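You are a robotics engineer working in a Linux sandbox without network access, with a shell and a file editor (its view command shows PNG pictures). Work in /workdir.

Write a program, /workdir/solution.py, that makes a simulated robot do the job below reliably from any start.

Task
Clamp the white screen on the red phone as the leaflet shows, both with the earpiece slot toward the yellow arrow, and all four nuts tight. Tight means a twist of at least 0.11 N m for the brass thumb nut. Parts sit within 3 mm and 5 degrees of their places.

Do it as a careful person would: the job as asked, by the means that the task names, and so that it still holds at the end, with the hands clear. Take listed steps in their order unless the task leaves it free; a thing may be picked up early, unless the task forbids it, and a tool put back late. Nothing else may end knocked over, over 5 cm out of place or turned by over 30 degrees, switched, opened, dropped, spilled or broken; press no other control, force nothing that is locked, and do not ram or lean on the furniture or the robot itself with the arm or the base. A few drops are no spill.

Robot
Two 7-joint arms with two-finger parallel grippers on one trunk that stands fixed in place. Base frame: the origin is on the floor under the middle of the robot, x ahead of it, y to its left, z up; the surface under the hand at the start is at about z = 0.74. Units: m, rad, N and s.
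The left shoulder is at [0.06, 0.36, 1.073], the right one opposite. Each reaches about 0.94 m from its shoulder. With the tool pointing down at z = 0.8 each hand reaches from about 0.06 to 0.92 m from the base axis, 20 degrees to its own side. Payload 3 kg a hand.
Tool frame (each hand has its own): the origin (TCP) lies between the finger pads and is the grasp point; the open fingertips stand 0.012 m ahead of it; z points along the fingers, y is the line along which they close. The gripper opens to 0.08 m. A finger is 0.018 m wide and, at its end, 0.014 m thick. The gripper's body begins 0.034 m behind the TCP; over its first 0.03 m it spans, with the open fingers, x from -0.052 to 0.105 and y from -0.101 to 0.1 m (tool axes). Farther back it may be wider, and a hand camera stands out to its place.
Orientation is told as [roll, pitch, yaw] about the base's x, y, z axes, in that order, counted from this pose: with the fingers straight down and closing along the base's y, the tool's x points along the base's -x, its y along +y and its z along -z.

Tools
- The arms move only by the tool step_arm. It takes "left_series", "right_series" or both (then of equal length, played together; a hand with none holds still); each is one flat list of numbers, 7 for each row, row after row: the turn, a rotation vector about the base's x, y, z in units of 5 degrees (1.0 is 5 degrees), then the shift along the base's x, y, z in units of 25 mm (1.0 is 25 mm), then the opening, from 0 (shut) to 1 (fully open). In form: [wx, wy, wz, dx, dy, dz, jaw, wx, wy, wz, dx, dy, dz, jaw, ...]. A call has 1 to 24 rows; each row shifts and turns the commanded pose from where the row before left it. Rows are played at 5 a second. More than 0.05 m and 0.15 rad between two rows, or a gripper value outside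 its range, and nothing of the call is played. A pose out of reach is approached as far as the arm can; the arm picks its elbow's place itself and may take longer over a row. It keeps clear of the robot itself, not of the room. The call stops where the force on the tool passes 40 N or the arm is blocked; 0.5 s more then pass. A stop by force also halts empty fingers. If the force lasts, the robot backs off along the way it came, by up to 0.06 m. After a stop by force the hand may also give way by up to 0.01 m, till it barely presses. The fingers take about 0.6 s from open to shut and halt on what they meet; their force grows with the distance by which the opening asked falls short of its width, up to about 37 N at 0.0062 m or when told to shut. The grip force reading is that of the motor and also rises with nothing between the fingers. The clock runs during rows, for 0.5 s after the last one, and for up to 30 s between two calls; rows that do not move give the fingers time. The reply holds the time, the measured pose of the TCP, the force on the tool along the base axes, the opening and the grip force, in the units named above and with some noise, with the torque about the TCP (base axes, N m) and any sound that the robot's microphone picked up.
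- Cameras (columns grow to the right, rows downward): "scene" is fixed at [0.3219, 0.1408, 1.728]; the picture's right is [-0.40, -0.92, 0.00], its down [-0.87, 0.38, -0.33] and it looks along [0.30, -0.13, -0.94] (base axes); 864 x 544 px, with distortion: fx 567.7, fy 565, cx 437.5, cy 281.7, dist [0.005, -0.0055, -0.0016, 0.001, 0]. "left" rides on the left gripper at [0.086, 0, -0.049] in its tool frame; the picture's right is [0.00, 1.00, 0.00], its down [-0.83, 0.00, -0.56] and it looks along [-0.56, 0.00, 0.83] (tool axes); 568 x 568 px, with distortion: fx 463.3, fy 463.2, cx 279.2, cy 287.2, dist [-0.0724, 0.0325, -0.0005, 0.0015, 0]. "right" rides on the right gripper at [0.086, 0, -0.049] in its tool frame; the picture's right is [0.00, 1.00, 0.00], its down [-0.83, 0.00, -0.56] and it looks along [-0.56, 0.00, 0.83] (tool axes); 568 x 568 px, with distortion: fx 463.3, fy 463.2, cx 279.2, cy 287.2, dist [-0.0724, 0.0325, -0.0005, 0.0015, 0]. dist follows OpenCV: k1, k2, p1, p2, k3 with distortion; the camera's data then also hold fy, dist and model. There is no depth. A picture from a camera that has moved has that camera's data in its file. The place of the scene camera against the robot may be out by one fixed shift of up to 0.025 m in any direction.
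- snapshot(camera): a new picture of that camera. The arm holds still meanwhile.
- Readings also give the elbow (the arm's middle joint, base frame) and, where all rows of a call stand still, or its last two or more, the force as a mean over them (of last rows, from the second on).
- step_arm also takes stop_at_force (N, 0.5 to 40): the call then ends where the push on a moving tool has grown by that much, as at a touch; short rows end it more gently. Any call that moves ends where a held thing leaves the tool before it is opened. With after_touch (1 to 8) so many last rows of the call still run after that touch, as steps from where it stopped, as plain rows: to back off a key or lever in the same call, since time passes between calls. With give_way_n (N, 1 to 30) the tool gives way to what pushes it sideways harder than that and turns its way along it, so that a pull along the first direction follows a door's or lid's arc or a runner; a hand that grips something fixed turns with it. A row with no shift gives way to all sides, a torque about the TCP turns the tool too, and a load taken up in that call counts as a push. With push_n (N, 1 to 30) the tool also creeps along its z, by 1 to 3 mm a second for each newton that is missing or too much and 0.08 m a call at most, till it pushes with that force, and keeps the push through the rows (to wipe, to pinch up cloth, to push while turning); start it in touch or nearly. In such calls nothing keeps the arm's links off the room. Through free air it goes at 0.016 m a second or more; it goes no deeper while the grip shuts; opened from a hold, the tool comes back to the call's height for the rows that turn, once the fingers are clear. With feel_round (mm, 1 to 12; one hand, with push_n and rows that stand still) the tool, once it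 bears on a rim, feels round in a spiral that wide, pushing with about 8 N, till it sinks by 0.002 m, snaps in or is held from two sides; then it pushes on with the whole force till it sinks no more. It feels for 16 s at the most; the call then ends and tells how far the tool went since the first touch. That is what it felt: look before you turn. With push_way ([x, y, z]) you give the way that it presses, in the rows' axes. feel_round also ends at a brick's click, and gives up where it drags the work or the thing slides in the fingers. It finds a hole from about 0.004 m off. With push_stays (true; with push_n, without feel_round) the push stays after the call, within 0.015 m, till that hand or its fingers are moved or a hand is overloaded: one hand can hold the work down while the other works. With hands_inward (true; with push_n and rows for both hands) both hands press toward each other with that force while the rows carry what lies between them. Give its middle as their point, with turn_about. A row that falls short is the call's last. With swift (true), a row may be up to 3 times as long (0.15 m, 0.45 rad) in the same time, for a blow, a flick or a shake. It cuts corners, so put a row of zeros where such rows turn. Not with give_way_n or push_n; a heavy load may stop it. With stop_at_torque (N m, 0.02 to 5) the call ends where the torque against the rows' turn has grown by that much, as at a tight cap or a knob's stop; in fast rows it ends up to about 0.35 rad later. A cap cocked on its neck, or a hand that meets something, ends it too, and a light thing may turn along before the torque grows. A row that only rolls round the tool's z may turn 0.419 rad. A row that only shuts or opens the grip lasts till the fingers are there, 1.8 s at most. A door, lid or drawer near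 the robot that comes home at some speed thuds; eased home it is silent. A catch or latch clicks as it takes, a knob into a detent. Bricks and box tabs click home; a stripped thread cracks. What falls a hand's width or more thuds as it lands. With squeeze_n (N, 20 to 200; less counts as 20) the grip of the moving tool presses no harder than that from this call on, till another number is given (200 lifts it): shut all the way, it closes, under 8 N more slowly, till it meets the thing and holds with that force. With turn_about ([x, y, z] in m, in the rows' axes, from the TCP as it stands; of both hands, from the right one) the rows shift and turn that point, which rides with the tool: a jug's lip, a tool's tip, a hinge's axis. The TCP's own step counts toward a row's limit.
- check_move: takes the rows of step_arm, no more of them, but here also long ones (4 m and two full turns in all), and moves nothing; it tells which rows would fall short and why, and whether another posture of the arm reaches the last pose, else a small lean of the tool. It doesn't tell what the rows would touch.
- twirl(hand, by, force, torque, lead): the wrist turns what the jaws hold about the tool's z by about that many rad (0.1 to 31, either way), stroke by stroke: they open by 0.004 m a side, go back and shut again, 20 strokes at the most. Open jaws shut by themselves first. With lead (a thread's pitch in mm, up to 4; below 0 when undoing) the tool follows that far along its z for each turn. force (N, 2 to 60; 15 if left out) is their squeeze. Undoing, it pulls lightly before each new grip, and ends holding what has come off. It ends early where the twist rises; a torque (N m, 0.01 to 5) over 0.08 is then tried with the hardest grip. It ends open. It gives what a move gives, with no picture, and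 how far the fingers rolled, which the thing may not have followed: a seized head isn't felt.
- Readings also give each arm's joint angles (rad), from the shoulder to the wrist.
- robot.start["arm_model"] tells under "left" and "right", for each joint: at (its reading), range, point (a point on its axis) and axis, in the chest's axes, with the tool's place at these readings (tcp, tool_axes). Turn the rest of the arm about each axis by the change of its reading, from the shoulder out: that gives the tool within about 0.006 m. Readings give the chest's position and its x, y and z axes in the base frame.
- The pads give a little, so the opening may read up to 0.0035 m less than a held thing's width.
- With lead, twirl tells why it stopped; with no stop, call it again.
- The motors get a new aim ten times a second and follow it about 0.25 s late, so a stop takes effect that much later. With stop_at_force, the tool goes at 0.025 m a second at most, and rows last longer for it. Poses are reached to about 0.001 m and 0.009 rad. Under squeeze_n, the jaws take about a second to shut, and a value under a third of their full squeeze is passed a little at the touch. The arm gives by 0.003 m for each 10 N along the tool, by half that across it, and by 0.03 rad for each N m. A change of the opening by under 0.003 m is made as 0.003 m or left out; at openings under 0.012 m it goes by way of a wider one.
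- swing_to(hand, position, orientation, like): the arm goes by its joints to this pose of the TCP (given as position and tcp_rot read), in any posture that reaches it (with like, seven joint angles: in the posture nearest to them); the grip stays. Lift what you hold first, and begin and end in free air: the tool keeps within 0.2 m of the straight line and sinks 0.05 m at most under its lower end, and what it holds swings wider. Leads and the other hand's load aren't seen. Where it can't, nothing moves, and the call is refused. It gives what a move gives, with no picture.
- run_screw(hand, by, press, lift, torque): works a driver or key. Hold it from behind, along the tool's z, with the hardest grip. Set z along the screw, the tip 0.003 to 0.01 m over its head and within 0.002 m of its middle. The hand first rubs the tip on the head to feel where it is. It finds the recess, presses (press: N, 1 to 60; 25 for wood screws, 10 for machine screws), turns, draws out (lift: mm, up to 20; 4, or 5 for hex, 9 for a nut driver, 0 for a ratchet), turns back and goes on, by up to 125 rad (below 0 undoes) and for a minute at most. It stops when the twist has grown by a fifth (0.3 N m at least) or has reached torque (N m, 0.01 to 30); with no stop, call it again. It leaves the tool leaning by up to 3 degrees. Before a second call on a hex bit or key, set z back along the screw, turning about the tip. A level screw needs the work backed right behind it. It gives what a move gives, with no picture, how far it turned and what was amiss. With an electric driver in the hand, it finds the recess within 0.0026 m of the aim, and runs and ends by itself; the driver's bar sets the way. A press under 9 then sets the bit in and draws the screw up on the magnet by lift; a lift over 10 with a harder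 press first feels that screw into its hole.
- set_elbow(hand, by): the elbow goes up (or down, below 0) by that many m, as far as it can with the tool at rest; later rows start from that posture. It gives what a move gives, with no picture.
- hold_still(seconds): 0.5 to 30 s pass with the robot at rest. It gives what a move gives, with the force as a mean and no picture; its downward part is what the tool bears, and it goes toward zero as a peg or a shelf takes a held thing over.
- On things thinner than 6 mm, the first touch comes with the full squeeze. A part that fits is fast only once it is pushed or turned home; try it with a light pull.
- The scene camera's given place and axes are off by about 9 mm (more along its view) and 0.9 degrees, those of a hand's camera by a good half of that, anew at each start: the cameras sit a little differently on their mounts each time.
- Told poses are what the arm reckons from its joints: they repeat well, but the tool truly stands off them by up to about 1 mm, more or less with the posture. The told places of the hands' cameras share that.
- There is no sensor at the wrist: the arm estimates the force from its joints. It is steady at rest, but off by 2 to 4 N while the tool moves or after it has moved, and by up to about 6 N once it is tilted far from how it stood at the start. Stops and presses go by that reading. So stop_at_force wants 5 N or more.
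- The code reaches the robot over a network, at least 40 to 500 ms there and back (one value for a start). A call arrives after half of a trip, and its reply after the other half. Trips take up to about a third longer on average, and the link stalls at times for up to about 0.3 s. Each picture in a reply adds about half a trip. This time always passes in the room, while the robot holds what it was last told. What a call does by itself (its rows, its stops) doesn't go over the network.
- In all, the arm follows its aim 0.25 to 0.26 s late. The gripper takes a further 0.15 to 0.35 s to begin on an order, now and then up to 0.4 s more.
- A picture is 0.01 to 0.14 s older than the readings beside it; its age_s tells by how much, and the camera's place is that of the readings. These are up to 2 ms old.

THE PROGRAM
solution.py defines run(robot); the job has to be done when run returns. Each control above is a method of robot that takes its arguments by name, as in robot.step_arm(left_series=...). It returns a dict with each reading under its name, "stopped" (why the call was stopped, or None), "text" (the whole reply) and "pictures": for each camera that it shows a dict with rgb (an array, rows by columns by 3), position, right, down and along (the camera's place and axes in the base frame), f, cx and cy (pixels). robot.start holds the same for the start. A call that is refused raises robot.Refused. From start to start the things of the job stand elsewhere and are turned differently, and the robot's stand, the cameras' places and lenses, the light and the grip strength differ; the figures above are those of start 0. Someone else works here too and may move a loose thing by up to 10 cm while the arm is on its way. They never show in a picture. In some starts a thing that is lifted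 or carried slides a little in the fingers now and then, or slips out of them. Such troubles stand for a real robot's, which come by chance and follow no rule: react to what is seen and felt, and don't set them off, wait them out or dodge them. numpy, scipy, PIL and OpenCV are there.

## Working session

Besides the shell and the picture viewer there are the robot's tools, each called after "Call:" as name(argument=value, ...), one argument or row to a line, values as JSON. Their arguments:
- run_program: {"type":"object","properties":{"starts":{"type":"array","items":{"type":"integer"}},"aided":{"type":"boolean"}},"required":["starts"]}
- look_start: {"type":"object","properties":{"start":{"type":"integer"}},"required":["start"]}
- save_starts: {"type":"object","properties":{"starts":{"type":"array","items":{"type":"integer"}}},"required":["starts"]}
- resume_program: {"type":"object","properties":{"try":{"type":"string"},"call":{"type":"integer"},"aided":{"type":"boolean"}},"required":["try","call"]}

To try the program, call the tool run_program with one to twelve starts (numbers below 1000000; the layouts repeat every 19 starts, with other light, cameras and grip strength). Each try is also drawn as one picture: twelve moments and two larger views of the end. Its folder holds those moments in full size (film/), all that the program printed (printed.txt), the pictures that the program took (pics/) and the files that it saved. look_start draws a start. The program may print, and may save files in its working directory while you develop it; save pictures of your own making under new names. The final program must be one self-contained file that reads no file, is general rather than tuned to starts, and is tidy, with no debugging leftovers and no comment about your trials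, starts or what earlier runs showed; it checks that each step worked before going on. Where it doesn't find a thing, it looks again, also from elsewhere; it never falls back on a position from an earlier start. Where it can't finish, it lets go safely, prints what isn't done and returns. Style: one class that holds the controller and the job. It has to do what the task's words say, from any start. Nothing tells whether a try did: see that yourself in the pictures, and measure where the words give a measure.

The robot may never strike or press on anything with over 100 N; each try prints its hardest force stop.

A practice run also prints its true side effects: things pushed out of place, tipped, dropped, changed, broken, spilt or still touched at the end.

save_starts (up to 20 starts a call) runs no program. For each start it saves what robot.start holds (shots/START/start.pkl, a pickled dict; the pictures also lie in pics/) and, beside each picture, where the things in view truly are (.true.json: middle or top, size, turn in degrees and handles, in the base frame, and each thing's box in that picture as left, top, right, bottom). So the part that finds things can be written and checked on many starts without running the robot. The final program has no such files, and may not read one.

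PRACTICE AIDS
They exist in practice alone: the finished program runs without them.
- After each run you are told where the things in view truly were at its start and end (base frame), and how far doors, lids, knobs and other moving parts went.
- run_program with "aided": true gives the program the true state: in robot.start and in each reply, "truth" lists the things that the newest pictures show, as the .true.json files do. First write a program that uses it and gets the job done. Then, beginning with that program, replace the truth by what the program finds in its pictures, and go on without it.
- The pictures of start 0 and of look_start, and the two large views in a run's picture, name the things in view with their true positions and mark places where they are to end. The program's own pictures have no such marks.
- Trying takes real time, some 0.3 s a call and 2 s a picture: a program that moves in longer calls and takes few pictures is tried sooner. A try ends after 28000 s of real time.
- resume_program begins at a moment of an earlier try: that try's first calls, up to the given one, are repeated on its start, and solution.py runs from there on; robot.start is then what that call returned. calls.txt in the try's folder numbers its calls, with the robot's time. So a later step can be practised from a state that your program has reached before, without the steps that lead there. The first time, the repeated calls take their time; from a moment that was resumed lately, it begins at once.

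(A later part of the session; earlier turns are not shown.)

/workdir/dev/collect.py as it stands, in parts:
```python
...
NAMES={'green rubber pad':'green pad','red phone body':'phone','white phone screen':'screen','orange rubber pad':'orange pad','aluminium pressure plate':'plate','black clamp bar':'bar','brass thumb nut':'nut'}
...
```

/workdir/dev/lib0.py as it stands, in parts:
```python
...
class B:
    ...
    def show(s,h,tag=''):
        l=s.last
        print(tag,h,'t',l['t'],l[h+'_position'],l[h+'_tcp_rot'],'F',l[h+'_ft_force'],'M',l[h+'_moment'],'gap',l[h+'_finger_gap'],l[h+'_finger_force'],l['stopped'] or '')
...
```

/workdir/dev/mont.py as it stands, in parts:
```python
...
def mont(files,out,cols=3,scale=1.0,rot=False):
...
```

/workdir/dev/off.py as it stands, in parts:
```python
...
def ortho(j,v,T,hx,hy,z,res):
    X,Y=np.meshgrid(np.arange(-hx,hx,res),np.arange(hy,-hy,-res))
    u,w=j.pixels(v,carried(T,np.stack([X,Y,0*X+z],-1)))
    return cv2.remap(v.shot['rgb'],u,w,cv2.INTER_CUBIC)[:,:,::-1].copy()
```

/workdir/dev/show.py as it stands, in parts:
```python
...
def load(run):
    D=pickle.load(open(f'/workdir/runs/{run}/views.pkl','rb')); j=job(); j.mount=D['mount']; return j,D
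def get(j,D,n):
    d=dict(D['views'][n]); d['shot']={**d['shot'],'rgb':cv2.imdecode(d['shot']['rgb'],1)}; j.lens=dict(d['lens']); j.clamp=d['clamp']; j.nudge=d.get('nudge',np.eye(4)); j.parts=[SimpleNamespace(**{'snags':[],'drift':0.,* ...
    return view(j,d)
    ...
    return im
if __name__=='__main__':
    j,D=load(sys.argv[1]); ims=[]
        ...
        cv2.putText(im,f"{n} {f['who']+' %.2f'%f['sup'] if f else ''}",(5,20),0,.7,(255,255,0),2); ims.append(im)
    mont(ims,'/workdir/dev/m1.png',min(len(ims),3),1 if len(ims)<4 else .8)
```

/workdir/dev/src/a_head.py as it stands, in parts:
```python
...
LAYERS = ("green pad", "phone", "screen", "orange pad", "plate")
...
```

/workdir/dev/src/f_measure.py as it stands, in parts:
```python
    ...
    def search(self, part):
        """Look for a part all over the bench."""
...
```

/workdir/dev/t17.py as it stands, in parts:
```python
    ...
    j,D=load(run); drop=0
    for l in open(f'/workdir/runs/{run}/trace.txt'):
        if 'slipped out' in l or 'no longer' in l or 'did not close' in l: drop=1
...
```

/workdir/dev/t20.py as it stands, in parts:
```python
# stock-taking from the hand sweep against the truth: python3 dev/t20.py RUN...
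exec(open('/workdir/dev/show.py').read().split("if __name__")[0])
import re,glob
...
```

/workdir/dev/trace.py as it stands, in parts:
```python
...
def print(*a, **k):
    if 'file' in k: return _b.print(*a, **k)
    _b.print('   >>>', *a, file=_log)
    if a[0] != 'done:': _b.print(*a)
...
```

Call:
run_program(
  starts=[112,104,201,206,211,232,237,239,222,208,214,223],
  aided=true,
)

```text
start 112: the program ran to its end; ended at 1674 s after 458 calls; force stops 0; side effects: none; picture: runs/025_start112/film.png
truly, at the start (base frame, m): green rubber pad middle [0.659, 0.255, 0.756], turned -90.0 degrees; red phone body middle [0.559, -0.155, 0.758], turned -90.0 degrees; white phone screen middle [0.559, 0.255, 0.756], turned -90.0 degrees; orange rubber pad middle [0.659, -0.155, 0.756], turned -90.0 degrees; aluminium pressure plate middle [0.759, 0.255, 0.758], turned -90.0 degrees; black clamp bar middle [0.737, -0.147, 0.75], turned -161.0 degrees; black clamp bar middle [0.8, -0.231, 0.75], turned 18.0 degrees; brass thumb nut middle [0.552, 0.053, 0.753], turned -33.0 degrees; brass thumb nut middle [0.475, 0.05, 0.747], turned 56.0 degrees; brass thumb nut middle [0.778, 0.038, 0.753], turned 1.0 degrees; brass thumb nut middle [0.639, -0.255, 0.753], turned 42.0 degrees; blue screen clamp middle [0.669, 0.05, 0.777], turned -90.0 degrees; black barrel plug middle [0.458, -0.454, 0.745], turned -90.0 degrees; grey work board middle [0.759, 0.05, 0.747], turned -90.0 degrees
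truly, at the end (base frame, m): green rubber pad middle [0.669, 0.051, 0.762], turned -90.0 degrees; red phone body middle [0.669, 0.05, 0.769], turned -90.0 degrees; orange rubber pad middle [0.668, 0.05, 0.778], turned -90.0 degrees; aluminium pressure plate middle [0.669, 0.051, 0.784], turned -90.0 degrees; black clamp bar middle [0.667, 0.014, 0.792], turned -90.0 degrees; black clamp bar middle [0.669, 0.086, 0.792], turned 90.0 degrees; brass thumb nut middle [0.626, 0.014, 0.804], turned -70.0 degrees; brass thumb nut middle [0.71, 0.014, 0.804], turned 20.0 degrees; brass thumb nut middle [0.71, 0.086, 0.804], turned -12.0 degrees; brass thumb nut middle [0.626, 0.086, 0.804], turned -36.0 degrees; blue wide plug middle [0.458, -0.622, 0.744], turned -90.0 degrees; blue slim plug middle [0.457, -0.57, 0.744], turned -90.0 degrees; blue lead middle [0.353, -0.596, 0.742]; red slim plug middle [0.457, -0.686, 0.744], turned -90.0 degrees; black barrel plug middle [0.458, -0.506, 0.745], turned -90.0 degrees; red lead middle [0.352, -0.712, 0.742]
the screen slipped out
end t 1674.0 cpu 72

start 104: the program ran to its end; ended at 1780 s after 499 calls; force stops 0; side effects: none; picture: runs/025_start104/film.png
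truly, at the start (base frame, m): green rubber pad middle [0.659, 0.255, 0.756], turned -90.0 degrees; red phone body middle [0.559, -0.155, 0.758], turned -90.0 degrees; white phone screen middle [0.559, 0.255, 0.756], turned -90.0 degrees; orange rubber pad middle [0.659, -0.155, 0.756], turned -90.0 degrees; aluminium pressure plate middle [0.759, 0.255, 0.758], turned -90.0 degrees; black clamp bar middle [0.761, -0.125, 0.75], turned -90.0 degrees; black clamp bar middle [0.775, -0.28, 0.75], turned -144.0 degrees; brass thumb nut middle [0.501, 0.045, 0.753], turned 49.0 degrees; brass thumb nut middle [0.761, 0.123, 0.753], turned 107.0 degrees; brass thumb nut middle [0.754, 0.058, 0.753], turned 161.0 degrees; brass thumb nut middle [0.524, -0.008, 0.753], turned -91.0 degrees; blue screen clamp middle [0.669, 0.05, 0.777], turned -90.0 degrees; grey work board middle [0.759, 0.05, 0.747], turned -90.0 degrees; leaflet middle [0.918, 0.05, 0.879], turned -90.0 degrees
truly, at the end (base frame, m): green rubber pad middle [0.669, 0.05, 0.762], turned -90.0 degrees; red phone body middle [0.669, 0.05, 0.769], turned -90.0 degrees; orange rubber pad middle [0.669, 0.05, 0.777], turned -90.0 degrees; aluminium pressure plate middle [0.669, 0.05, 0.784], turned -90.0 degrees; black clamp bar middle [0.669, 0.085, 0.792], turned -91.0 degrees; black clamp bar middle [0.667, 0.013, 0.792], turned -90.0 degrees; brass thumb nut middle [0.627, 0.086, 0.804], turned 78.0 degrees; brass thumb nut middle [0.711, 0.086, 0.804], turned 103.0 degrees; brass thumb nut middle [0.626, 0.014, 0.804], turned -29.0 degrees; brass thumb nut middle [0.71, 0.014, 0.804], turned -170.0 degrees; blue wide plug middle [0.458, -0.622, 0.744], turned -90.0 degrees; blue slim plug middle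 [0.457, -0.57, 0.744], turned -90.0 degrees; blue lead middle [0.352, -0.596, 0.742]; red slim plug middle [0.457, -0.686, 0.744], turned -90.0 degrees; black barrel plug middle [0.458, -0.506, 0.745], turned -90.0 degrees; red lead middle [0.352, -0.712, 0.742]
end t 1779.6 cpu 73

start 201: the program ran to its end; ended at 2066 s after 535 calls; force stops 0; side effects: none; picture: runs/025_start201/film.png
truly, at the start (base frame, m): green rubber pad middle [0.659, 0.205, 0.756], turned -90.0 degrees; red phone body middle [0.559, -0.205, 0.758], turned -90.0 degrees; white phone screen middle [0.559, 0.205, 0.756], turned -90.0 degrees; orange rubber pad middle [0.659, -0.205, 0.756], turned -90.0 degrees; aluminium pressure plate middle [0.759, 0.205, 0.758], turned -90.0 degrees; black clamp bar middle [0.722, -0.309, 0.75], turned 86.0 degrees; black clamp bar middle [0.748, -0.219, 0.75], turned 37.0 degrees; brass thumb nut middle [0.519, -0.041, 0.753], turned -36.0 degrees; brass thumb nut middle [0.575, 0.085, 0.753], turned -113.0 degrees; brass thumb nut middle [0.77, -0.038, 0.753], turned 159.0 degrees; brass thumb nut middle [0.493, -0.26, 0.751], turned -108.0 degrees; blue screen clamp middle [0.669, 0.0, 0.777], turned -90.0 degrees
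truly, at the end (base frame, m): green rubber pad middle [0.668, 0.0, 0.762], turned -90.0 degrees; red phone body middle [0.668, 0.0, 0.769], turned -90.0 degrees; orange rubber pad middle [0.668, -0.001, 0.778], turned -90.0 degrees; aluminium pressure plate middle [0.668, -0.001, 0.784], turned -91.0 degrees; black clamp bar middle [0.668, 0.035, 0.792], turned 89.0 degrees; black clamp bar middle [0.669, -0.036, 0.792], turned 90.0 degrees; brass thumb nut middle [0.626, 0.036, 0.804], turned -116.0 degrees; brass thumb nut middle [0.626, -0.036, 0.804], turned -126.0 degrees; brass thumb nut middle [0.71, 0.035, 0.804], turned 145.0 degrees; brass thumb nut middle [0.71, -0.037, 0.804], turned 72.0 degrees; blue slim plug middle [0.457, -0.62, 0.744], turned -90.0 degrees; black barrel plug middle [0.458, -0.556, 0.745], turned -90.0 degrees; blue wide plug middle [0.458, -0.672, 0.744], turned -90.0 degrees; blue lead middle [0.353, -0.646, 0.742]; black barrel plug middle [0.458, -0.504, 0.745], turned -90.0 degrees; black lead middle [0.352, -0.53, 0.742]
the fingers did not close on the bar
end t 2066.1 cpu 96

start 206: the program ran to its end; ended at 1740 s after 487 calls; force stops 0; side effects: none; picture: runs/025_start206/film.png
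truly, at the start (base frame, m): green rubber pad middle [0.659, 0.255, 0.756], turned -90.0 degrees; red phone body middle [0.559, -0.155, 0.758], turned -90.0 degrees; white phone screen middle [0.559, 0.255, 0.756], turned -90.0 degrees; orange rubber pad middle [0.659, -0.155, 0.756], turned -90.0 degrees; aluminium pressure plate middle [0.759, 0.255, 0.758], turned -90.0 degrees; black clamp bar middle [0.761, -0.125, 0.75], turned -90.0 degrees; black clamp bar middle [0.634, -0.266, 0.75], turned 94.0 degrees; brass thumb nut middle [0.554, 0.134, 0.753], turned 90.0 degrees; brass thumb nut middle [0.57, 0.073, 0.753], turned -2.0 degrees; brass thumb nut middle [0.511, 0.008, 0.753], turned -31.0 degrees; brass thumb nut middle [0.787, 0.088, 0.753], turned -28.0 degrees; blue screen clamp middle [0.669, 0.05, 0.777], turned -90.0 degrees; grey work board middle [0.759, 0.05, 0.747], turned -90.0 degrees
truly, at the end (base frame, m): green rubber pad middle [0.669, 0.051, 0.762], turned -90.0 degrees; red phone body middle [0.668, 0.05, 0.769], turned -90.0 degrees; orange rubber pad middle [0.668, 0.051, 0.778], turned -90.0 degrees; aluminium pressure plate middle [0.669, 0.051, 0.784], turned -90.0 degrees; black clamp bar middle [0.67, 0.015, 0.792], turned -90.0 degrees; black clamp bar middle [0.668, 0.086, 0.792], turned 89.0 degrees; brass thumb nut middle [0.711, 0.014, 0.804], turned -29.0 degrees; brass thumb nut middle [0.711, 0.086, 0.804], turned 12.0 degrees; brass thumb nut middle [0.627, 0.086, 0.804], turned -107.0 degrees; brass thumb nut middle [0.627, 0.014, 0.804], turned -78.0 degrees; blue wide plug middle [0.458, -0.622, 0.744], turned -90.0 degrees; blue slim plug middle [0.457, -0.57, 0.744], turned -90.0 degrees; blue lead middle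 [0.352, -0.596, 0.742]; red slim plug middle [0.457, -0.686, 0.744], turned -90.0 degrees; black barrel plug middle [0.458, -0.506, 0.745], turned -90.0 degrees; red lead middle [0.352, -0.712, 0.742]
end t 1739.6 cpu 83

start 211: the program ran to its end; ended at 1922 s after 514 calls; force stops 0; side effects: none; picture: runs/025_start211/film.png
truly, at the start (base frame, m): green rubber pad middle [0.659, 0.255, 0.756], turned -90.0 degrees; red phone body middle [0.559, -0.155, 0.758], turned -90.0 degrees; white phone screen middle [0.559, 0.255, 0.756], turned -90.0 degrees; orange rubber pad middle [0.659, -0.155, 0.756], turned -90.0 degrees; aluminium pressure plate middle [0.759, 0.255, 0.758], turned -90.0 degrees; black clamp bar middle [0.684, -0.274, 0.75], turned -90.0 degrees; black clamp bar middle [0.489, -0.224, 0.748], turned 12.0 degrees; brass thumb nut middle [0.773, 0.093, 0.753], turned 6.0 degrees; brass thumb nut middle [0.486, 0.042, 0.75], turned 80.0 degrees; brass thumb nut middle [0.556, 0.087, 0.753], turned -108.0 degrees; brass thumb nut middle [0.79, -0.236, 0.754], turned -140.0 degrees; blue screen clamp middle [0.669, 0.05, 0.777], turned -90.0 degrees; grey work board middle [0.759, 0.05, 0.747], turned -90.0 degrees; black barrel plug middle [0.458, -0.454, 0.745], turned -90.0 degrees; leaflet middle [0.918, 0.05, 0.879], turned -90.0 degrees
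truly, at the end (base frame, m): green rubber pad middle [0.668, 0.051, 0.762], turned -90.0 degrees; red phone body middle [0.668, 0.05, 0.769], turned -90.0 degrees; orange rubber pad middle [0.668, 0.05, 0.778], turned -90.0 degrees; aluminium pressure plate middle [0.668, 0.051, 0.784], turned -90.0 degrees; black clamp bar middle [0.667, 0.087, 0.792], turned -91.0 degrees; black clamp bar middle [0.667, 0.015, 0.792], turned -90.0 degrees; brass thumb nut middle [0.71, 0.087, 0.804], turned 11.0 degrees; brass thumb nut middle [0.71, 0.015, 0.804], turned -119.0 degrees; brass thumb nut middle [0.626, 0.087, 0.804], turned 148.0 degrees; blue wide plug middle [0.458, -0.622, 0.744], turned -90.0 degrees; blue slim plug middle [0.457, -0.57, 0.744], turned -90.0 degrees; blue lead middle [0.353, -0.596, 0.742]; red slim plug middle [0.457, -0.686, 0.744], turned -90.0 degrees; black barrel plug middle [0.458, -0.506, 0.745], turned -90.0 degrees; red lead middle [0.352, -0.712, 0.742]; black lead middle [0.352, -0.48, 0.742]
the bar is no longer where it was
end t 1921.7 cpu 329

start 232: the program ran to its end; ended at 1947 s after 520 calls; force stops 0; side effects: none; picture: runs/025_start232/film.png
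truly, at the start (base frame, m): green rubber pad middle [0.659, 0.205, 0.756], turned -90.0 degrees; red phone body middle [0.559, -0.205, 0.758], turned -90.0 degrees; white phone screen middle [0.559, 0.205, 0.756], turned -90.0 degrees; orange rubber pad middle [0.659, -0.205, 0.756], turned -90.0 degrees; aluminium pressure plate middle [0.759, 0.205, 0.758], turned -90.0 degrees; black clamp bar middle [0.781, -0.074, 0.75], turned 168.0 degrees; black clamp bar middle [0.811, -0.31, 0.75], turned -144.0 degrees; brass thumb nut middle [0.416, -0.05, 0.747], turned 88.0 degrees; brass thumb nut middle [0.768, 0.045, 0.753], turned -105.0 degrees; brass thumb nut middle [0.593, 0.118, 0.753], turned -169.0 degrees; brass thumb nut middle [0.491, -0.124, 0.75], turned 145.0 degrees; blue screen clamp middle [0.669, 0.0, 0.777], turned -90.0 degrees; grey work board middle [0.759, 0.0, 0.747], turned -90.0 degrees
truly, at the end (base frame, m): green rubber pad middle [0.668, 0.0, 0.762], turned -90.0 degrees; red phone body middle [0.669, -0.001, 0.769], turned -90.0 degrees; aluminium pressure plate middle [0.668, 0.0, 0.784], turned -90.0 degrees; black clamp bar middle [0.668, -0.036, 0.792], turned 90.0 degrees; black clamp bar middle [0.669, 0.036, 0.792], turned -90.0 degrees; brass thumb nut middle [0.71, -0.036, 0.804], turned -2.0 degrees; brass thumb nut middle [0.626, -0.036, 0.804], turned -123.0 degrees; brass thumb nut middle [0.71, 0.036, 0.804], turned -120.0 degrees; brass thumb nut middle [0.626, 0.036, 0.804], turned -33.0 degrees; blue slim plug middle [0.457, -0.62, 0.744], turned -90.0 degrees; black barrel plug middle [0.458, -0.556, 0.745], turned -90.0 degrees; blue wide plug middle [0.458, -0.672, 0.744], turned -90.0 degrees; blue lead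 middle [0.352, -0.646, 0.742]; black barrel plug middle [0.458, -0.504, 0.745], turned -90.0 degrees; black lead middle [0.352, -0.53, 0.742]; red slim plug middle [0.457, -0.736, 0.744], turned -90.0 degrees
the fingers met something beside the nut
end t 1946.4 cpu 116

start 237: the program ran to its end; ended at 1695 s after 473 calls; force stops 0; side effects: none; picture: runs/025_start237/film.png
truly, at the start (base frame, m): green rubber pad middle [0.659, 0.255, 0.756], turned -90.0 degrees; red phone body middle [0.559, -0.155, 0.758], turned -90.0 degrees; white phone screen middle [0.559, 0.255, 0.756], turned -90.0 degrees; orange rubber pad middle [0.659, -0.155, 0.756], turned -90.0 degrees; aluminium pressure plate middle [0.759, 0.255, 0.758], turned -90.0 degrees; black clamp bar middle [0.761, -0.125, 0.75], turned -90.0 degrees; black clamp bar middle [0.775, -0.28, 0.75], turned -144.0 degrees; brass thumb nut middle [0.501, 0.045, 0.753], turned 49.0 degrees; brass thumb nut middle [0.761, 0.123, 0.753], turned 107.0 degrees; brass thumb nut middle [0.754, 0.058, 0.753], turned 161.0 degrees; brass thumb nut middle [0.524, -0.008, 0.753], turned -91.0 degrees; blue screen clamp middle [0.669, 0.05, 0.777], turned -90.0 degrees; grey work board middle [0.759, 0.05, 0.747], turned -90.0 degrees; leaflet middle [0.918, 0.05, 0.879], turned -90.0 degrees
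truly, at the end (base frame, m): green rubber pad middle [0.668, 0.051, 0.762], turned -90.0 degrees; red phone body middle [0.668, 0.05, 0.769], turned -90.0 degrees; orange rubber pad middle [0.668, 0.05, 0.777], turned -90.0 degrees; aluminium pressure plate middle [0.669, 0.051, 0.784], turned -90.0 degrees; black clamp bar middle [0.668, 0.085, 0.792], turned -90.0 degrees; black clamp bar middle [0.667, 0.013, 0.792], turned -90.0 degrees; brass thumb nut middle [0.626, 0.086, 0.804], turned -43.0 degrees; brass thumb nut middle [0.71, 0.086, 0.804], turned 97.0 degrees; brass thumb nut middle [0.626, 0.014, 0.804], turned 133.0 degrees; brass thumb nut middle [0.71, 0.014, 0.804], turned -172.0 degrees; blue wide plug middle [0.458, -0.622, 0.744], turned -90.0 degrees; blue slim plug middle [0.457, -0.57, 0.744], turned -90.0 degrees; blue lead middle [0.352, -0.596, 0.742]; red slim plug middle [0.457, -0.686, 0.744], turned -90.0 degrees; black barrel plug middle [0.458, -0.506, 0.745], turned -90.0 degrees; red lead middle [0.352, -0.712, 0.742]
end t 1695.4 cpu 75

start 239: the program ran to its end; ended at 2137 s after 687 calls; force stops 0; side effects: none; picture: runs/025_start239/film.png
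truly, at the start (base frame, m): green rubber pad middle [0.659, 0.205, 0.756], turned -90.0 degrees; red phone body middle [0.559, -0.205, 0.758], turned -90.0 degrees; white phone screen middle [0.559, 0.205, 0.756], turned -90.0 degrees; orange rubber pad middle [0.659, -0.205, 0.756], turned -90.0 degrees; aluminium pressure plate middle [0.759, 0.205, 0.758], turned -90.0 degrees; black clamp bar middle [0.722, -0.309, 0.75], turned 86.0 degrees; black clamp bar middle [0.748, -0.219, 0.75], turned 37.0 degrees; brass thumb nut middle [0.519, -0.041, 0.753], turned -36.0 degrees; brass thumb nut middle [0.575, 0.085, 0.753], turned -113.0 degrees; brass thumb nut middle [0.77, -0.038, 0.753], turned 159.0 degrees; brass thumb nut middle [0.493, -0.26, 0.751], turned -108.0 degrees; blue screen clamp middle [0.669, 0.0, 0.777], turned -90.0 degrees; grey work board middle [0.759, 0.0, 0.747], turned -90.0 degrees
truly, at the end (base frame, m): green rubber pad middle [0.669, 0.001, 0.762], turned -90.0 degrees; red phone body middle [0.669, 0.001, 0.769], turned -90.0 degrees; orange rubber pad middle [0.669, 0.001, 0.777], turned -90.0 degrees; aluminium pressure plate middle [0.669, 0.002, 0.784], turned -90.0 degrees; black clamp bar middle [0.668, 0.037, 0.792], turned 89.0 degrees; black clamp bar middle [0.669, -0.034, 0.792], turned 90.0 degrees; brass thumb nut middle [0.711, -0.035, 0.804], turned -81.0 degrees; brass thumb nut middle [0.627, -0.035, 0.804], turned -124.0 degrees; brass thumb nut middle [0.711, 0.037, 0.804], turned -167.0 degrees; brass thumb nut middle [0.627, 0.037, 0.804], turned 77.0 degrees; blue slim plug middle [0.457, -0.62, 0.744], turned -90.0 degrees; black barrel plug middle [0.458, -0.556, 0.745], turned -90.0 degrees;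 blue wide plug middle [0.458, -0.672, 0.744], turned -90.0 degrees; blue lead middle [0.353, -0.646, 0.742]; black barrel plug middle [0.458, -0.504, 0.745], turned -90.0 degrees; black lead middle [0.352, -0.53, 0.742]
the nut is not in its seat
end t 2137.1 cpu 89

start 222: the program ran to its end; ended at 1786 s after 510 calls; force stops 0; side effects: none; picture: runs/025_start222/film.png
truly, at the start (base frame, m): green rubber pad middle [0.659, 0.255, 0.756], turned -90.0 degrees; red phone body middle [0.559, -0.155, 0.758], turned -90.0 degrees; white phone screen middle [0.559, 0.255, 0.756], turned -90.0 degrees; orange rubber pad middle [0.659, -0.155, 0.756], turned -90.0 degrees; aluminium pressure plate middle [0.759, 0.255, 0.758], turned -90.0 degrees; black clamp bar middle [0.723, -0.116, 0.75], turned -177.0 degrees; black clamp bar middle [0.489, -0.234, 0.748], turned 178.0 degrees; brass thumb nut middle [0.768, 0.158, 0.753], turned -65.0 degrees; brass thumb nut middle [0.451, 0.148, 0.747], turned 26.0 degrees; brass thumb nut middle [0.569, 0.039, 0.753], turned 11.0 degrees; brass thumb nut middle [0.769, -0.236, 0.753], turned 47.0 degrees; blue screen clamp middle [0.669, 0.05, 0.777], turned -90.0 degrees; grey work board middle [0.759, 0.05, 0.747], turned -90.0 degrees; leaflet middle [0.918, 0.05, 0.879], turned -90.0 degrees; black barrel plug middle [0.458, -0.454, 0.745], turned -90.0 degrees
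truly, at the end (base frame, m): green rubber pad middle [0.668, 0.051, 0.762], turned -90.0 degrees; red phone body middle [0.668, 0.05, 0.769], turned -90.0 degrees; orange rubber pad middle [0.667, 0.05, 0.777], turned -89.0 degrees; aluminium pressure plate middle [0.668, 0.05, 0.784], turned -90.0 degrees; black clamp bar middle [0.667, 0.087, 0.792], turned 90.0 degrees; black clamp bar middle [0.668, 0.014, 0.792], turned -90.0 degrees; brass thumb nut middle [0.625, 0.014, 0.804], turned -79.0 degrees; brass thumb nut middle [0.709, 0.014, 0.804], turned -81.0 degrees; brass thumb nut middle [0.709, 0.086, 0.804], turned 8.0 degrees; brass thumb nut middle [0.625, 0.086, 0.804], turned -22.0 degrees; blue wide plug middle [0.458, -0.622, 0.744], turned -90.0 degrees; blue slim plug middle [0.457, -0.57, 0.744], turned -90.0 degrees; blue lead middle [0.353, -0.596, 0.742]; red slim plug middle [0.457, -0.686, 0.744], turned -90.0 degrees; black barrel plug middle [0.458, -0.506, 0.745], turned -90.0 degrees; red lead middle [0.352, -0.712, 0.742]
end t 1786.3 cpu 86

start 208: the program ran to its end; ended at 1540 s after 455 calls; force stops 0; side effects: none; picture: runs/025_start208/film.png
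truly, at the start (base frame, m): green rubber pad middle [0.759, 0.305, 0.756], turned -90.0 degrees; red phone body middle [0.659, -0.105, 0.758], turned -90.0 degrees; white phone screen middle [0.659, 0.305, 0.756], turned -90.0 degrees; orange rubber pad middle [0.759, -0.105, 0.756], turned -90.0 degrees; aluminium pressure plate middle [0.859, 0.305, 0.758], turned -90.0 degrees; black clamp bar middle [0.867, -0.199, 0.75], turned -94.0 degrees; black clamp bar middle [0.862, -0.064, 0.75], turned 170.0 degrees; brass thumb nut middle [0.66, 0.139, 0.753], turned 39.0 degrees; brass thumb nut middle [0.605, 0.049, 0.753], turned -133.0 degrees; brass thumb nut middle [0.558, 0.101, 0.747], turned 62.0 degrees; brass thumb nut middle [0.602, -0.161, 0.753], turned 111.0 degrees; blue lead middle [0.452, -0.546, 0.742]; red lead middle [0.452, -0.662, 0.742]; blue wide plug middle [0.558, -0.572, 0.744], turned -90.0 degrees; red slim plug middle [0.557, -0.636, 0.744], turned -90.0 degrees; blue slim plug middle [0.557, -0.52, 0.744], turned -90.0 degrees
truly, at the end (base frame, m): green rubber pad middle [0.767, 0.1, 0.762], turned -91.0 degrees; red phone body middle [0.767, 0.099, 0.769], turned -91.0 degrees; orange rubber pad middle [0.767, 0.099, 0.777], turned -91.0 degrees; aluminium pressure plate middle [0.767, 0.1, 0.784], turned 90.0 degrees; black clamp bar middle [0.767, 0.134, 0.792], turned -91.0 degrees; black clamp bar middle [0.766, 0.064, 0.792], turned 90.0 degrees; brass thumb nut middle [0.809, 0.135, 0.804], turned 54.0 degrees; brass thumb nut middle [0.808, 0.063, 0.804], turned -86.0 degrees; brass thumb nut middle [0.725, 0.136, 0.804], turned 111.0 degrees; brass thumb nut middle [0.724, 0.064, 0.804], turned -171.0 degrees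; blue lead middle [0.452, -0.546, 0.742]; red lead middle [0.452, -0.662, 0.742]; blue wide plug middle [0.558, -0.572, 0.744], turned -90.0 degrees; red slim plug middle [0.557, -0.636, 0.744], turned -90.0 degrees; blue slim plug middle [0.557, -0.52, 0.744], turned -90.0 degrees; red wide plug middle [0.558, -0.688, 0.744], turned -90.0 degrees
end t 1540.0 cpu 64

start 214: the program ran to its end; ended at 1842 s after 621 calls; force stops 0; side effects: none; picture: runs/025_start214/film.png
truly, at the start (base frame, m): green rubber pad middle [0.709, 0.205, 0.756], turned -90.0 degrees; red phone body middle [0.609, -0.205, 0.758], turned -90.0 degrees; white phone screen middle [0.609, 0.205, 0.756], turned -90.0 degrees; orange rubber pad middle [0.709, -0.205, 0.756], turned -90.0 degrees; aluminium pressure plate middle [0.809, 0.205, 0.758], turned -90.0 degrees; black clamp bar middle [0.898, -0.282, 0.75], turned -169.0 degrees; black clamp bar middle [0.78, -0.31, 0.75], turned -98.0 degrees; brass thumb nut middle [0.632, 0.084, 0.753], turned 110.0 degrees; brass thumb nut middle [0.604, 0.028, 0.753], turned 90.0 degrees; brass thumb nut middle [0.528, 0.001, 0.747], turned 81.0 degrees; brass thumb nut middle [0.823, -0.248, 0.753], turned 95.0 degrees; blue screen clamp middle [0.719, 0.0, 0.777], turned -90.0 degrees; grey work board middle [0.809, 0.0, 0.747], turned -90.0 degrees
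truly, at the end (base frame, m): green rubber pad middle [0.718, 0.0, 0.762], turned -90.0 degrees; red phone body middle [0.717, -0.001, 0.769], turned -90.0 degrees; orange rubber pad middle [0.717, -0.001, 0.777], turned -90.0 degrees; aluminium pressure plate middle [0.718, 0.0, 0.784], turned -90.0 degrees; black clamp bar middle [0.718, -0.036, 0.792], turned 90.0 degrees; black clamp bar middle [0.717, 0.036, 0.792], turned -89.0 degrees; brass thumb nut middle [0.76, 0.036, 0.804], turned 97.0 degrees; brass thumb nut middle [0.676, -0.036, 0.804], turned 50.0 degrees; brass thumb nut middle [0.76, -0.036, 0.804], turned 53.0 degrees; brass thumb nut middle [0.676, 0.036, 0.804], turned 29.0 degrees; blue lead middle [0.403, -0.646, 0.742]; black lead middle [0.402, -0.53, 0.742]; blue slim plug middle [0.507, -0.62, 0.744], turned -90.0 degrees; black barrel plug middle [0.508, -0.556, 0.745], turned -90.0 degrees; blue wide plug middle [0.508, -0.672, 0.744], turned -90.0 degrees; black barrel plug middle [0.508, -0.504, 0.745], turned -90.0 degrees
the green pad has slid too far in the fingers
the green pad slipped out
the screen slipped out
the fingers did not close on the bar
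end t 1842.3 cpu 98

start 223: the program ran to its end; ended at 1598 s after 486 calls; force stops 0; side effects: none; picture: runs/025_start223/film.png
truly, at the start (base frame, m): green rubber pad middle [0.659, 0.255, 0.756], turned -90.0 degrees; red phone body middle [0.559, -0.155, 0.758], turned -90.0 degrees; white phone screen middle [0.559, 0.255, 0.756], turned -90.0 degrees; orange rubber pad middle [0.659, -0.155, 0.756], turned -90.0 degrees; aluminium pressure plate middle [0.759, 0.255, 0.758], turned -90.0 degrees; black clamp bar middle [0.773, -0.223, 0.75], turned -163.0 degrees; black clamp bar middle [0.488, -0.006, 0.744], turned -3.0 degrees; brass thumb nut middle [0.554, 0.134, 0.753], turned 90.0 degrees; brass thumb nut middle [0.562, 0.083, 0.753], turned 72.0 degrees; brass thumb nut middle [0.78, 0.005, 0.753], turned 116.0 degrees; brass thumb nut middle [0.543, -0.012, 0.753], turned -63.0 degrees; blue screen clamp middle [0.669, 0.05, 0.777], turned -90.0 degrees; grey work board middle [0.759, 0.05, 0.747], turned -90.0 degrees; leaflet middle [0.918, 0.05, 0.879], turned -90.0 degrees; black barrel plug middle [0.458, -0.454, 0.745], turned -90.0 degrees; black barrel plug middle [0.458, -0.506, 0.745], turned -90.0 degrees
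truly, at the end (base frame, m): green rubber pad middle [0.667, 0.049, 0.762], turned -90.0 degrees; red phone body middle [0.668, 0.048, 0.769], turned -90.0 degrees; orange rubber pad middle [0.668, 0.048, 0.777], turned -90.0 degrees; aluminium pressure plate middle [0.668, 0.049, 0.784], turned -89.0 degrees; black clamp bar middle [0.666, 0.084, 0.792], turned 90.0 degrees; black clamp bar middle [0.667, 0.012, 0.792], turned -89.0 degrees; brass thumb nut middle [0.71, 0.013, 0.804], turned -30.0 degrees; brass thumb nut middle [0.626, 0.012, 0.804], turned 102.0 degrees; brass thumb nut middle [0.709, 0.085, 0.804], turned 90.0 degrees; brass thumb nut middle [0.625, 0.084, 0.804], turned -131.0 degrees; blue wide plug middle [0.458, -0.622, 0.744], turned -90.0 degrees; blue slim plug middle [0.457, -0.57, 0.744], turned -90.0 degrees; blue lead middle [0.353, -0.596, 0.742]; red slim plug middle [0.457, -0.686, 0.744], turned -90.0 degrees; black barrel plug middle [0.458, -0.506, 0.745], turned -90.0 degrees; red lead middle [0.352, -0.712, 0.742]
end t 1598.1 cpu 69
```

```bash
cd /workdir && cat > dev/t21.py <<'E'
# per run: true pose of the screen when last seen, twists, and a montage of the seated screens
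exec(open('/workdir/dev/show.py').read().split("if __name__")[0])
import glob,re
ims=[]
for f in sorted(glob.glob(f'/workdir/runs/{sys.argv[1]}_*')):
    run=f.split('/')[-1]; j,D=load(run); last={}
    for d in D['views']:
        for t in d['truth']:
            if t['name'] in truth.NAMES and truth.NAMES[t['name']] in LAYERS: last[truth.NAMES[t['name']]]=t
    tw=[l for l in open(f+'/trace.txt') if 'twirl ->' in l and ', 60)' in l]
    print(run,[(np.round(1000*(np.array(last[k]['centre'])-last['phone']['centre'])).astype(int).tolist(),last[k]['yaw'],last[k]['tilt']) for k in ('phone','screen') if k in last],
          ' '.join(re.search(r'\(8, (\S+), 60\) \((\S+), (\w)',l).expand(r'\1:\2\3') for l in tw).replace('0.2:',''))
    F=[x for x in D['fits'] if x['who']=='seated' and x['kind']=='screen']
    if F:
        v=get(j,D,F[-1]['number']); im=ortho(j,v,j.clamp,.1,.06,.03,.0005); cv2.putText(im,run,(5,15),0,.5,(0,0,255),1); ims.append(im)
mont(ims,'/workdir/dev/m1.png',4,1)
E
python3 dev/t21.py 025; for s in 201 232 239 211; do echo == $s; grep -n -B7 -A9 ">>> the" runs/025_start$s/trace.txt | grep -v set_gap | cut -c1-200 | head -24; done
```

```text
025_start104 [([0, 0, 0], -90.0, 0), ([0, 0, 4], -90.0, 0)] 0.367T 0.035T 0.192T 0.035T 0.785T 0.209T 0.035T 0.017T
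025_start112 [([0, 0, 0], -90.0, 0), ([0, -1, 5], -90.0, 0)] 0.035T 0.803T 0.803T 0.384T 0.192T 0.035T 0.017T 0.803T
025_start201 [([0, 0, 0], -90.0, 0), ([1, 1, 5], -91.0, 0)] 0.559T 0.017T 0.192T 0.192T 0.017T 0.017T 0.192T 0.035T
025_start206 [([0, 0, 0], -90.0, 0), ([1, -2, 5], -90.0, 0)] 0.436T 1.065T 0.192T 0.035T 0.017T 0.035T 0.035T 0.017T
025_start208 [([0, 0, 0], -91.0, 0), ([0, 0, 4], -91.0, 0)] 0.035T 0.192T 0.192T 0.192T 0.0T 0.279T 0.035T 0.017T
025_start211 [([0, 0, 0], -90.0, 0), ([0, -1, 5], -90.0, 0)] 0.035T 1.065T 0.367T 0.192T 0.035T 0.035T 0.384T 0.192T
025_start214 [([0, 0, 0], -90.0, 0), ([0, 0, 4], -90.0, 0)] 0.716T 0.209T 0.192T 0.942T 0.803T 0.209T 0.209T 0.192T
025_start222 [([0, 0, 0], -90.0, 0), ([0, 0, 4], -90.0, 0)] 0.803T 0.035T 0.035T 0.192T 0.96T 0.192T 0.035T 0.192T
025_start223 [([0, 0, 0], -90.0, 0), ([-1, 0, 4], -89.0, 0)] 0.192T 0.803T 0.035T 0.209T 0.314T 0.035T 0.035T 0.367T
025_start232 [([0, 0, 0], -90.0, 0), ([-1, 0, 4], -90.0, 0)] 0.017T 0.384T 0.035T 0.035T 0.035T 0.401T 0.192T 0.035T
025_start237 [([0, 0, 0], -90.0, 0), ([0, 0, 4], -90.0, 0)] 0.192T 0.192T 0.297T 0.192T 0.367T 0.209T 0.384T 0.192T
025_start239 [([0, 0, 0], -90.0, 0), ([0, 0, 4], -90.0, 0)] 0.384T 0.035T 0.035T 0.035T 0.803T 0.209T 0.035T 0.035T
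== 201
133-  594.7    seated -> True bar
134-  594.7  advance ======== bar [1]
135-  594.7    carry_out bar right cost 0.99 take [191.8, 57.9, 15.9] yaw37.1  gap 0.030 skew 0.00 goal [36.0, 0.0, 47.5] yaw-90.0  seat 1
136-  601.9        fit pick bar moved [-0.1  0.  -0.2] [-0.   0.2 -0.1] sup 0.65 pic 60
137-  609.4        lower -> -2.3 right tool [191.1, 58.3, 13.6] yaw36.9  gap 0.0298 F[0.7, 2.1, 0.3] 
139-  616.9      pick RAISED RuntimeError('the fingers did not close on the bar') right tool [191.5, 57.6, 14.9] yaw37.4  gap 0.0 F[1.3, 1.7, -0.6] 
140:   >>> the fingers did not close on the bar
141-  616.9  recover right tool [191.5, 57.6, 14.9] yaw37.4  gap 0.0 F[1.3, 1.7, -0.6] 
143-  627.4      fit follow_clamp clamp moved [-0.1 -0.1 -0. ] [-0. -0. -0.] sup 0.58 pic 61
144-  627.4    follow_clamp -> [0.0, 0.0, 0.0] yaw0.0 
145-  627.4  advance ======== bar [1]
146-  635.9    locate -> bar [285.7, 105.5, 4.3] yaw-142.2 z[0.03, -0.02, 1.0] sup 0.72 pics [63, 64] TRUE [286, 105, 4] yaw38.0 tilt0
147-  648.0    locate -> bar [285.8, 105.5, 4.2] yaw-142.4 z[0.03, -0.02, 1.0] sup 0.72 pics [64, 65] TRUE [286, 105, 4] yaw38.0 tilt0
148-  648.0    carry_out bar right cost 0.68 take [322.3, 133.6, 13.5] yaw-142.4  gap 0.030 skew 0.00 goal [36.0, 0.0, 47.5] yaw-90.0  seat 1
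149-  662.1        fit pick bar moved [ 0.   0.4 -0. ] [-0.  -0.1 -0.1] sup 0.59 pic 66
== 232
189- 1140.9    seated -> True nut
190- 1140.9  advance ======== nut [2, 3]
191- 1149.2    locate -> nut [-118.2, -76.0, 7.3] yaw92.8  sup 0.66 pics [75, 76] TRUE [-118, -76, 7] yaw-169.0 tilt0
192- 1149.2    carry_out nut right cost -0.16 take [-118.2, -76.0, 16.3] yaw-7.5  gap 0.038 skew 0.00 goal [36.0, -42.0, 57.5] yaw90.0  seat 2
193- 1153.6        fit pick nut moved [-0.1  0.1 -0.1] [-0.  -0.  -0.1] sup 0.58 pic 77
194- 1157.9        lower -> 40.5 right tool [-118.6, -74.9, 56.8] yaw-7.4  gap 0.0379 F[-0.5, 0.4, 0.0] TOUCH
195- 1157.9      pick RAISED RuntimeError('the fingers met something beside the nut') right tool [-118.6, -74.9, 56.8] yaw-7.4  gap 0.0379 F[-0.5, 0.4, 0.0] TOUCH
196:   >>> the fingers met something beside the nut
197- 1157.9  recover right tool [-118.6, -74.9, 56.8] yaw-7.4  gap 0.0379 F[-0.5, 0.4, 0.0] TOUCH
199- 1166.8      fit follow_clamp clamp moved [ 0.3 -0.   0. ] [-0.   0.   0.1] sup 0.65 pic 78
200- 1166.8    follow_clamp -> [0.0, 0.0, 0.0] yaw0.0 
201- 1166.8  advance ======== nut [2, 3]
202- 1185.3    locate -> nut [-44.9, 99.2, 7.3] yaw89.1  sup 0.66 pics [80, 81] TRUE [-46, 100, 7] yaw-105.0 tilt0
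203- 1185.3    carry_out nut left cost 1.20 take [-67.7, 102.2, 16.3] yaw-97.5  gap 0.080 skew 0.00 goal [36.0, -42.0, 57.5] yaw90.0  seat 2
204- 1190.0        fit pick nut moved [-0.   0.2  0. ] [ 0. -0.  0.] sup 0.60 pic 82
205- 1196.7        lower -> -1.8 left tool [-67.2, 102.7, 14.5] yaw-97.7  gap 0.0796 F[-0.9, -1.5, 1.5] 
== 239
244- 1550.7      twirl -> (22, 0.06, 15) (0.0, False) strokes 0 j7 -0.429 right tool [-34.0, 39.8, 74.2] yaw-30.2 z[0.04, -0.05, -1.0] gap 0.0 F[0.6, -0.3, 0.0] the jaws are shut, and hold nothing
245- 1557.2      fit seated nut moved [0.3 0.4 0.4] [0. 0. 0.] sup 0.17 pic 88
246- 1564.5        fit follow_clamp clamp moved [-1.5  0.1 -0. ] [ 0.  -0.  -0.2] sup 0.58 pic 89
247- 1564.5      follow_clamp -> [-1.5, 0.1, -0.0] yaw-0.2 
248- 1569.7      locate -> nut [-68.9, 109.1, 10.7] yaw143.3 z[0.99, -0.14, -0.02] sup 0.66 pics [91, 92] TRUE [-68, 108, 11] yaw172.0 tilt90
249- 1574.2      locate -> nut [-69.6, 109.6, 9.7] yaw173.1 z[1.0, -0.09, -0.04] sup 0.62 pics [92, 93] TRUE [-68, 108, 11] yaw172.0 tilt90
250- 1574.2    seated -> False nut
251:   >>> the nut is not in its seat
252- 1574.2  advance ======== nut [3]
253- 1582.2    carry_out nut left cost 7.43 take [-69.6, 109.6, 15.7] yaw-95.2  gap 0.030 skew 0.04 goal [-25.0, -110.0, 18.0] yaw60.0 z[0.43, 0.75, 0.5] seat None
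254- 1588.3        fit pick nut moved [-0.   0.6  1.4] [ 1.4  0.  -0. ] sup 0.51 pic 94
255- 1594.6        lower -> -2.1 left tool [-68.2, 110.4, 13.6] yaw-95.4  gap 0.0296 F[-0.3, 0.5, 2.0] 
257- 1601.5      pick -> left tool [-68.4, 110.2, 26.4] yaw-95.1  gap 0.0148 F[0.7, 0.9, 0.0]  hold [-0.1, 0.0, 5.6] yaw180.0 z[0.0, -1.0, 0.0]
258- 1605.8        fit check_hold nut moved [-1.3 -0.5  0.6] [-0.   0.   0.4] sup 0.55 pic 95
259- 1605.8        fit check_hold nut moved [-1.3 -0.9  0.5] [-0.   0.  -0.1] sup 0.56 pic 95
260- 1605.8        fit check_hold nut moved [-0.7 -3.7  0.6] [-0.   0.  -0.2] sup 0.57 pic 95
== 211
138-  574.3      fit seated bar moved [ 0.5  0.4 -0.5] [-0.  -0.  -0.1] sup 0.63 pic 63
139-  574.3    seated -> True bar
140-  574.3  advance ======== bar [1]
141-  574.3    carry_out bar right cost 7.83 take [182.6, -79.5, 26.2] yaw-3.5 z[-0.02, -0.39, -0.92] gap 0.023 skew 0.02 goal [125.0, -90.0, 9.1] yaw-90.0 z[0.92, -0.0, 0.39] seat None
142-  583.4        fit pick bar moved [ 0.2  0.  -0.7] [-0.  -1.4  0. ] sup 0.07 pic 64
143-  583.4      pick RAISED RuntimeError('the bar is no longer where it was') right tool [181.9, -80.1, 100.5] yaw-3.5 z[-0.03, -0.39, -0.92] gap 0.0227 F[-1.0, 1.8, -1.2] 
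144:   >>> the bar is no longer where it was
145-  583.4  recover right tool [181.9, -80.1, 100.5] yaw-3.5 z[-0.03, -0.39, -0.92] gap 0.0227 F[-1.0, 1.8, -1.2] 
147-  591.7      fit follow_clamp clamp moved [-0.1  0.  -0. ] [ 0.  -0.  -0.1] sup 0.54 pic 65
148-  591.7    follow_clamp -> [0.0, 0.0, 0.0] yaw0.0 
149-  591.7  advance ======== bar [1]
150-  600.4    locate -> bar [273.5, -179.2, 5.3] yaw-166.9 z[-0.07, -0.19, 0.98] sup 0.43 pics [67, 68] TRUE [275, -181, 2] yaw12.0 tilt13
151-  632.7    locate -> bar [273.6, -180.7, 2.0] yaw-168.4 z[-0.01, -0.2, 0.98] sup 0.66 pics [68, 69] TRUE [275, -181, 2] yaw12.0 tilt13
152-  632.7    carry_out bar right cost 0.96 take [273.6, -180.7, 13.2] yaw11.6 z[-0.04, 0.19, -0.98] gap 0.030 skew 0.01 goal [36.0, 0.0, 47.5] yaw90.0  seat 1
153-  646.3        fit pick bar moved [ 0.  -0.2 -0.1] [ 0.   0.1 -0.1] sup 0.65 pic 70
```

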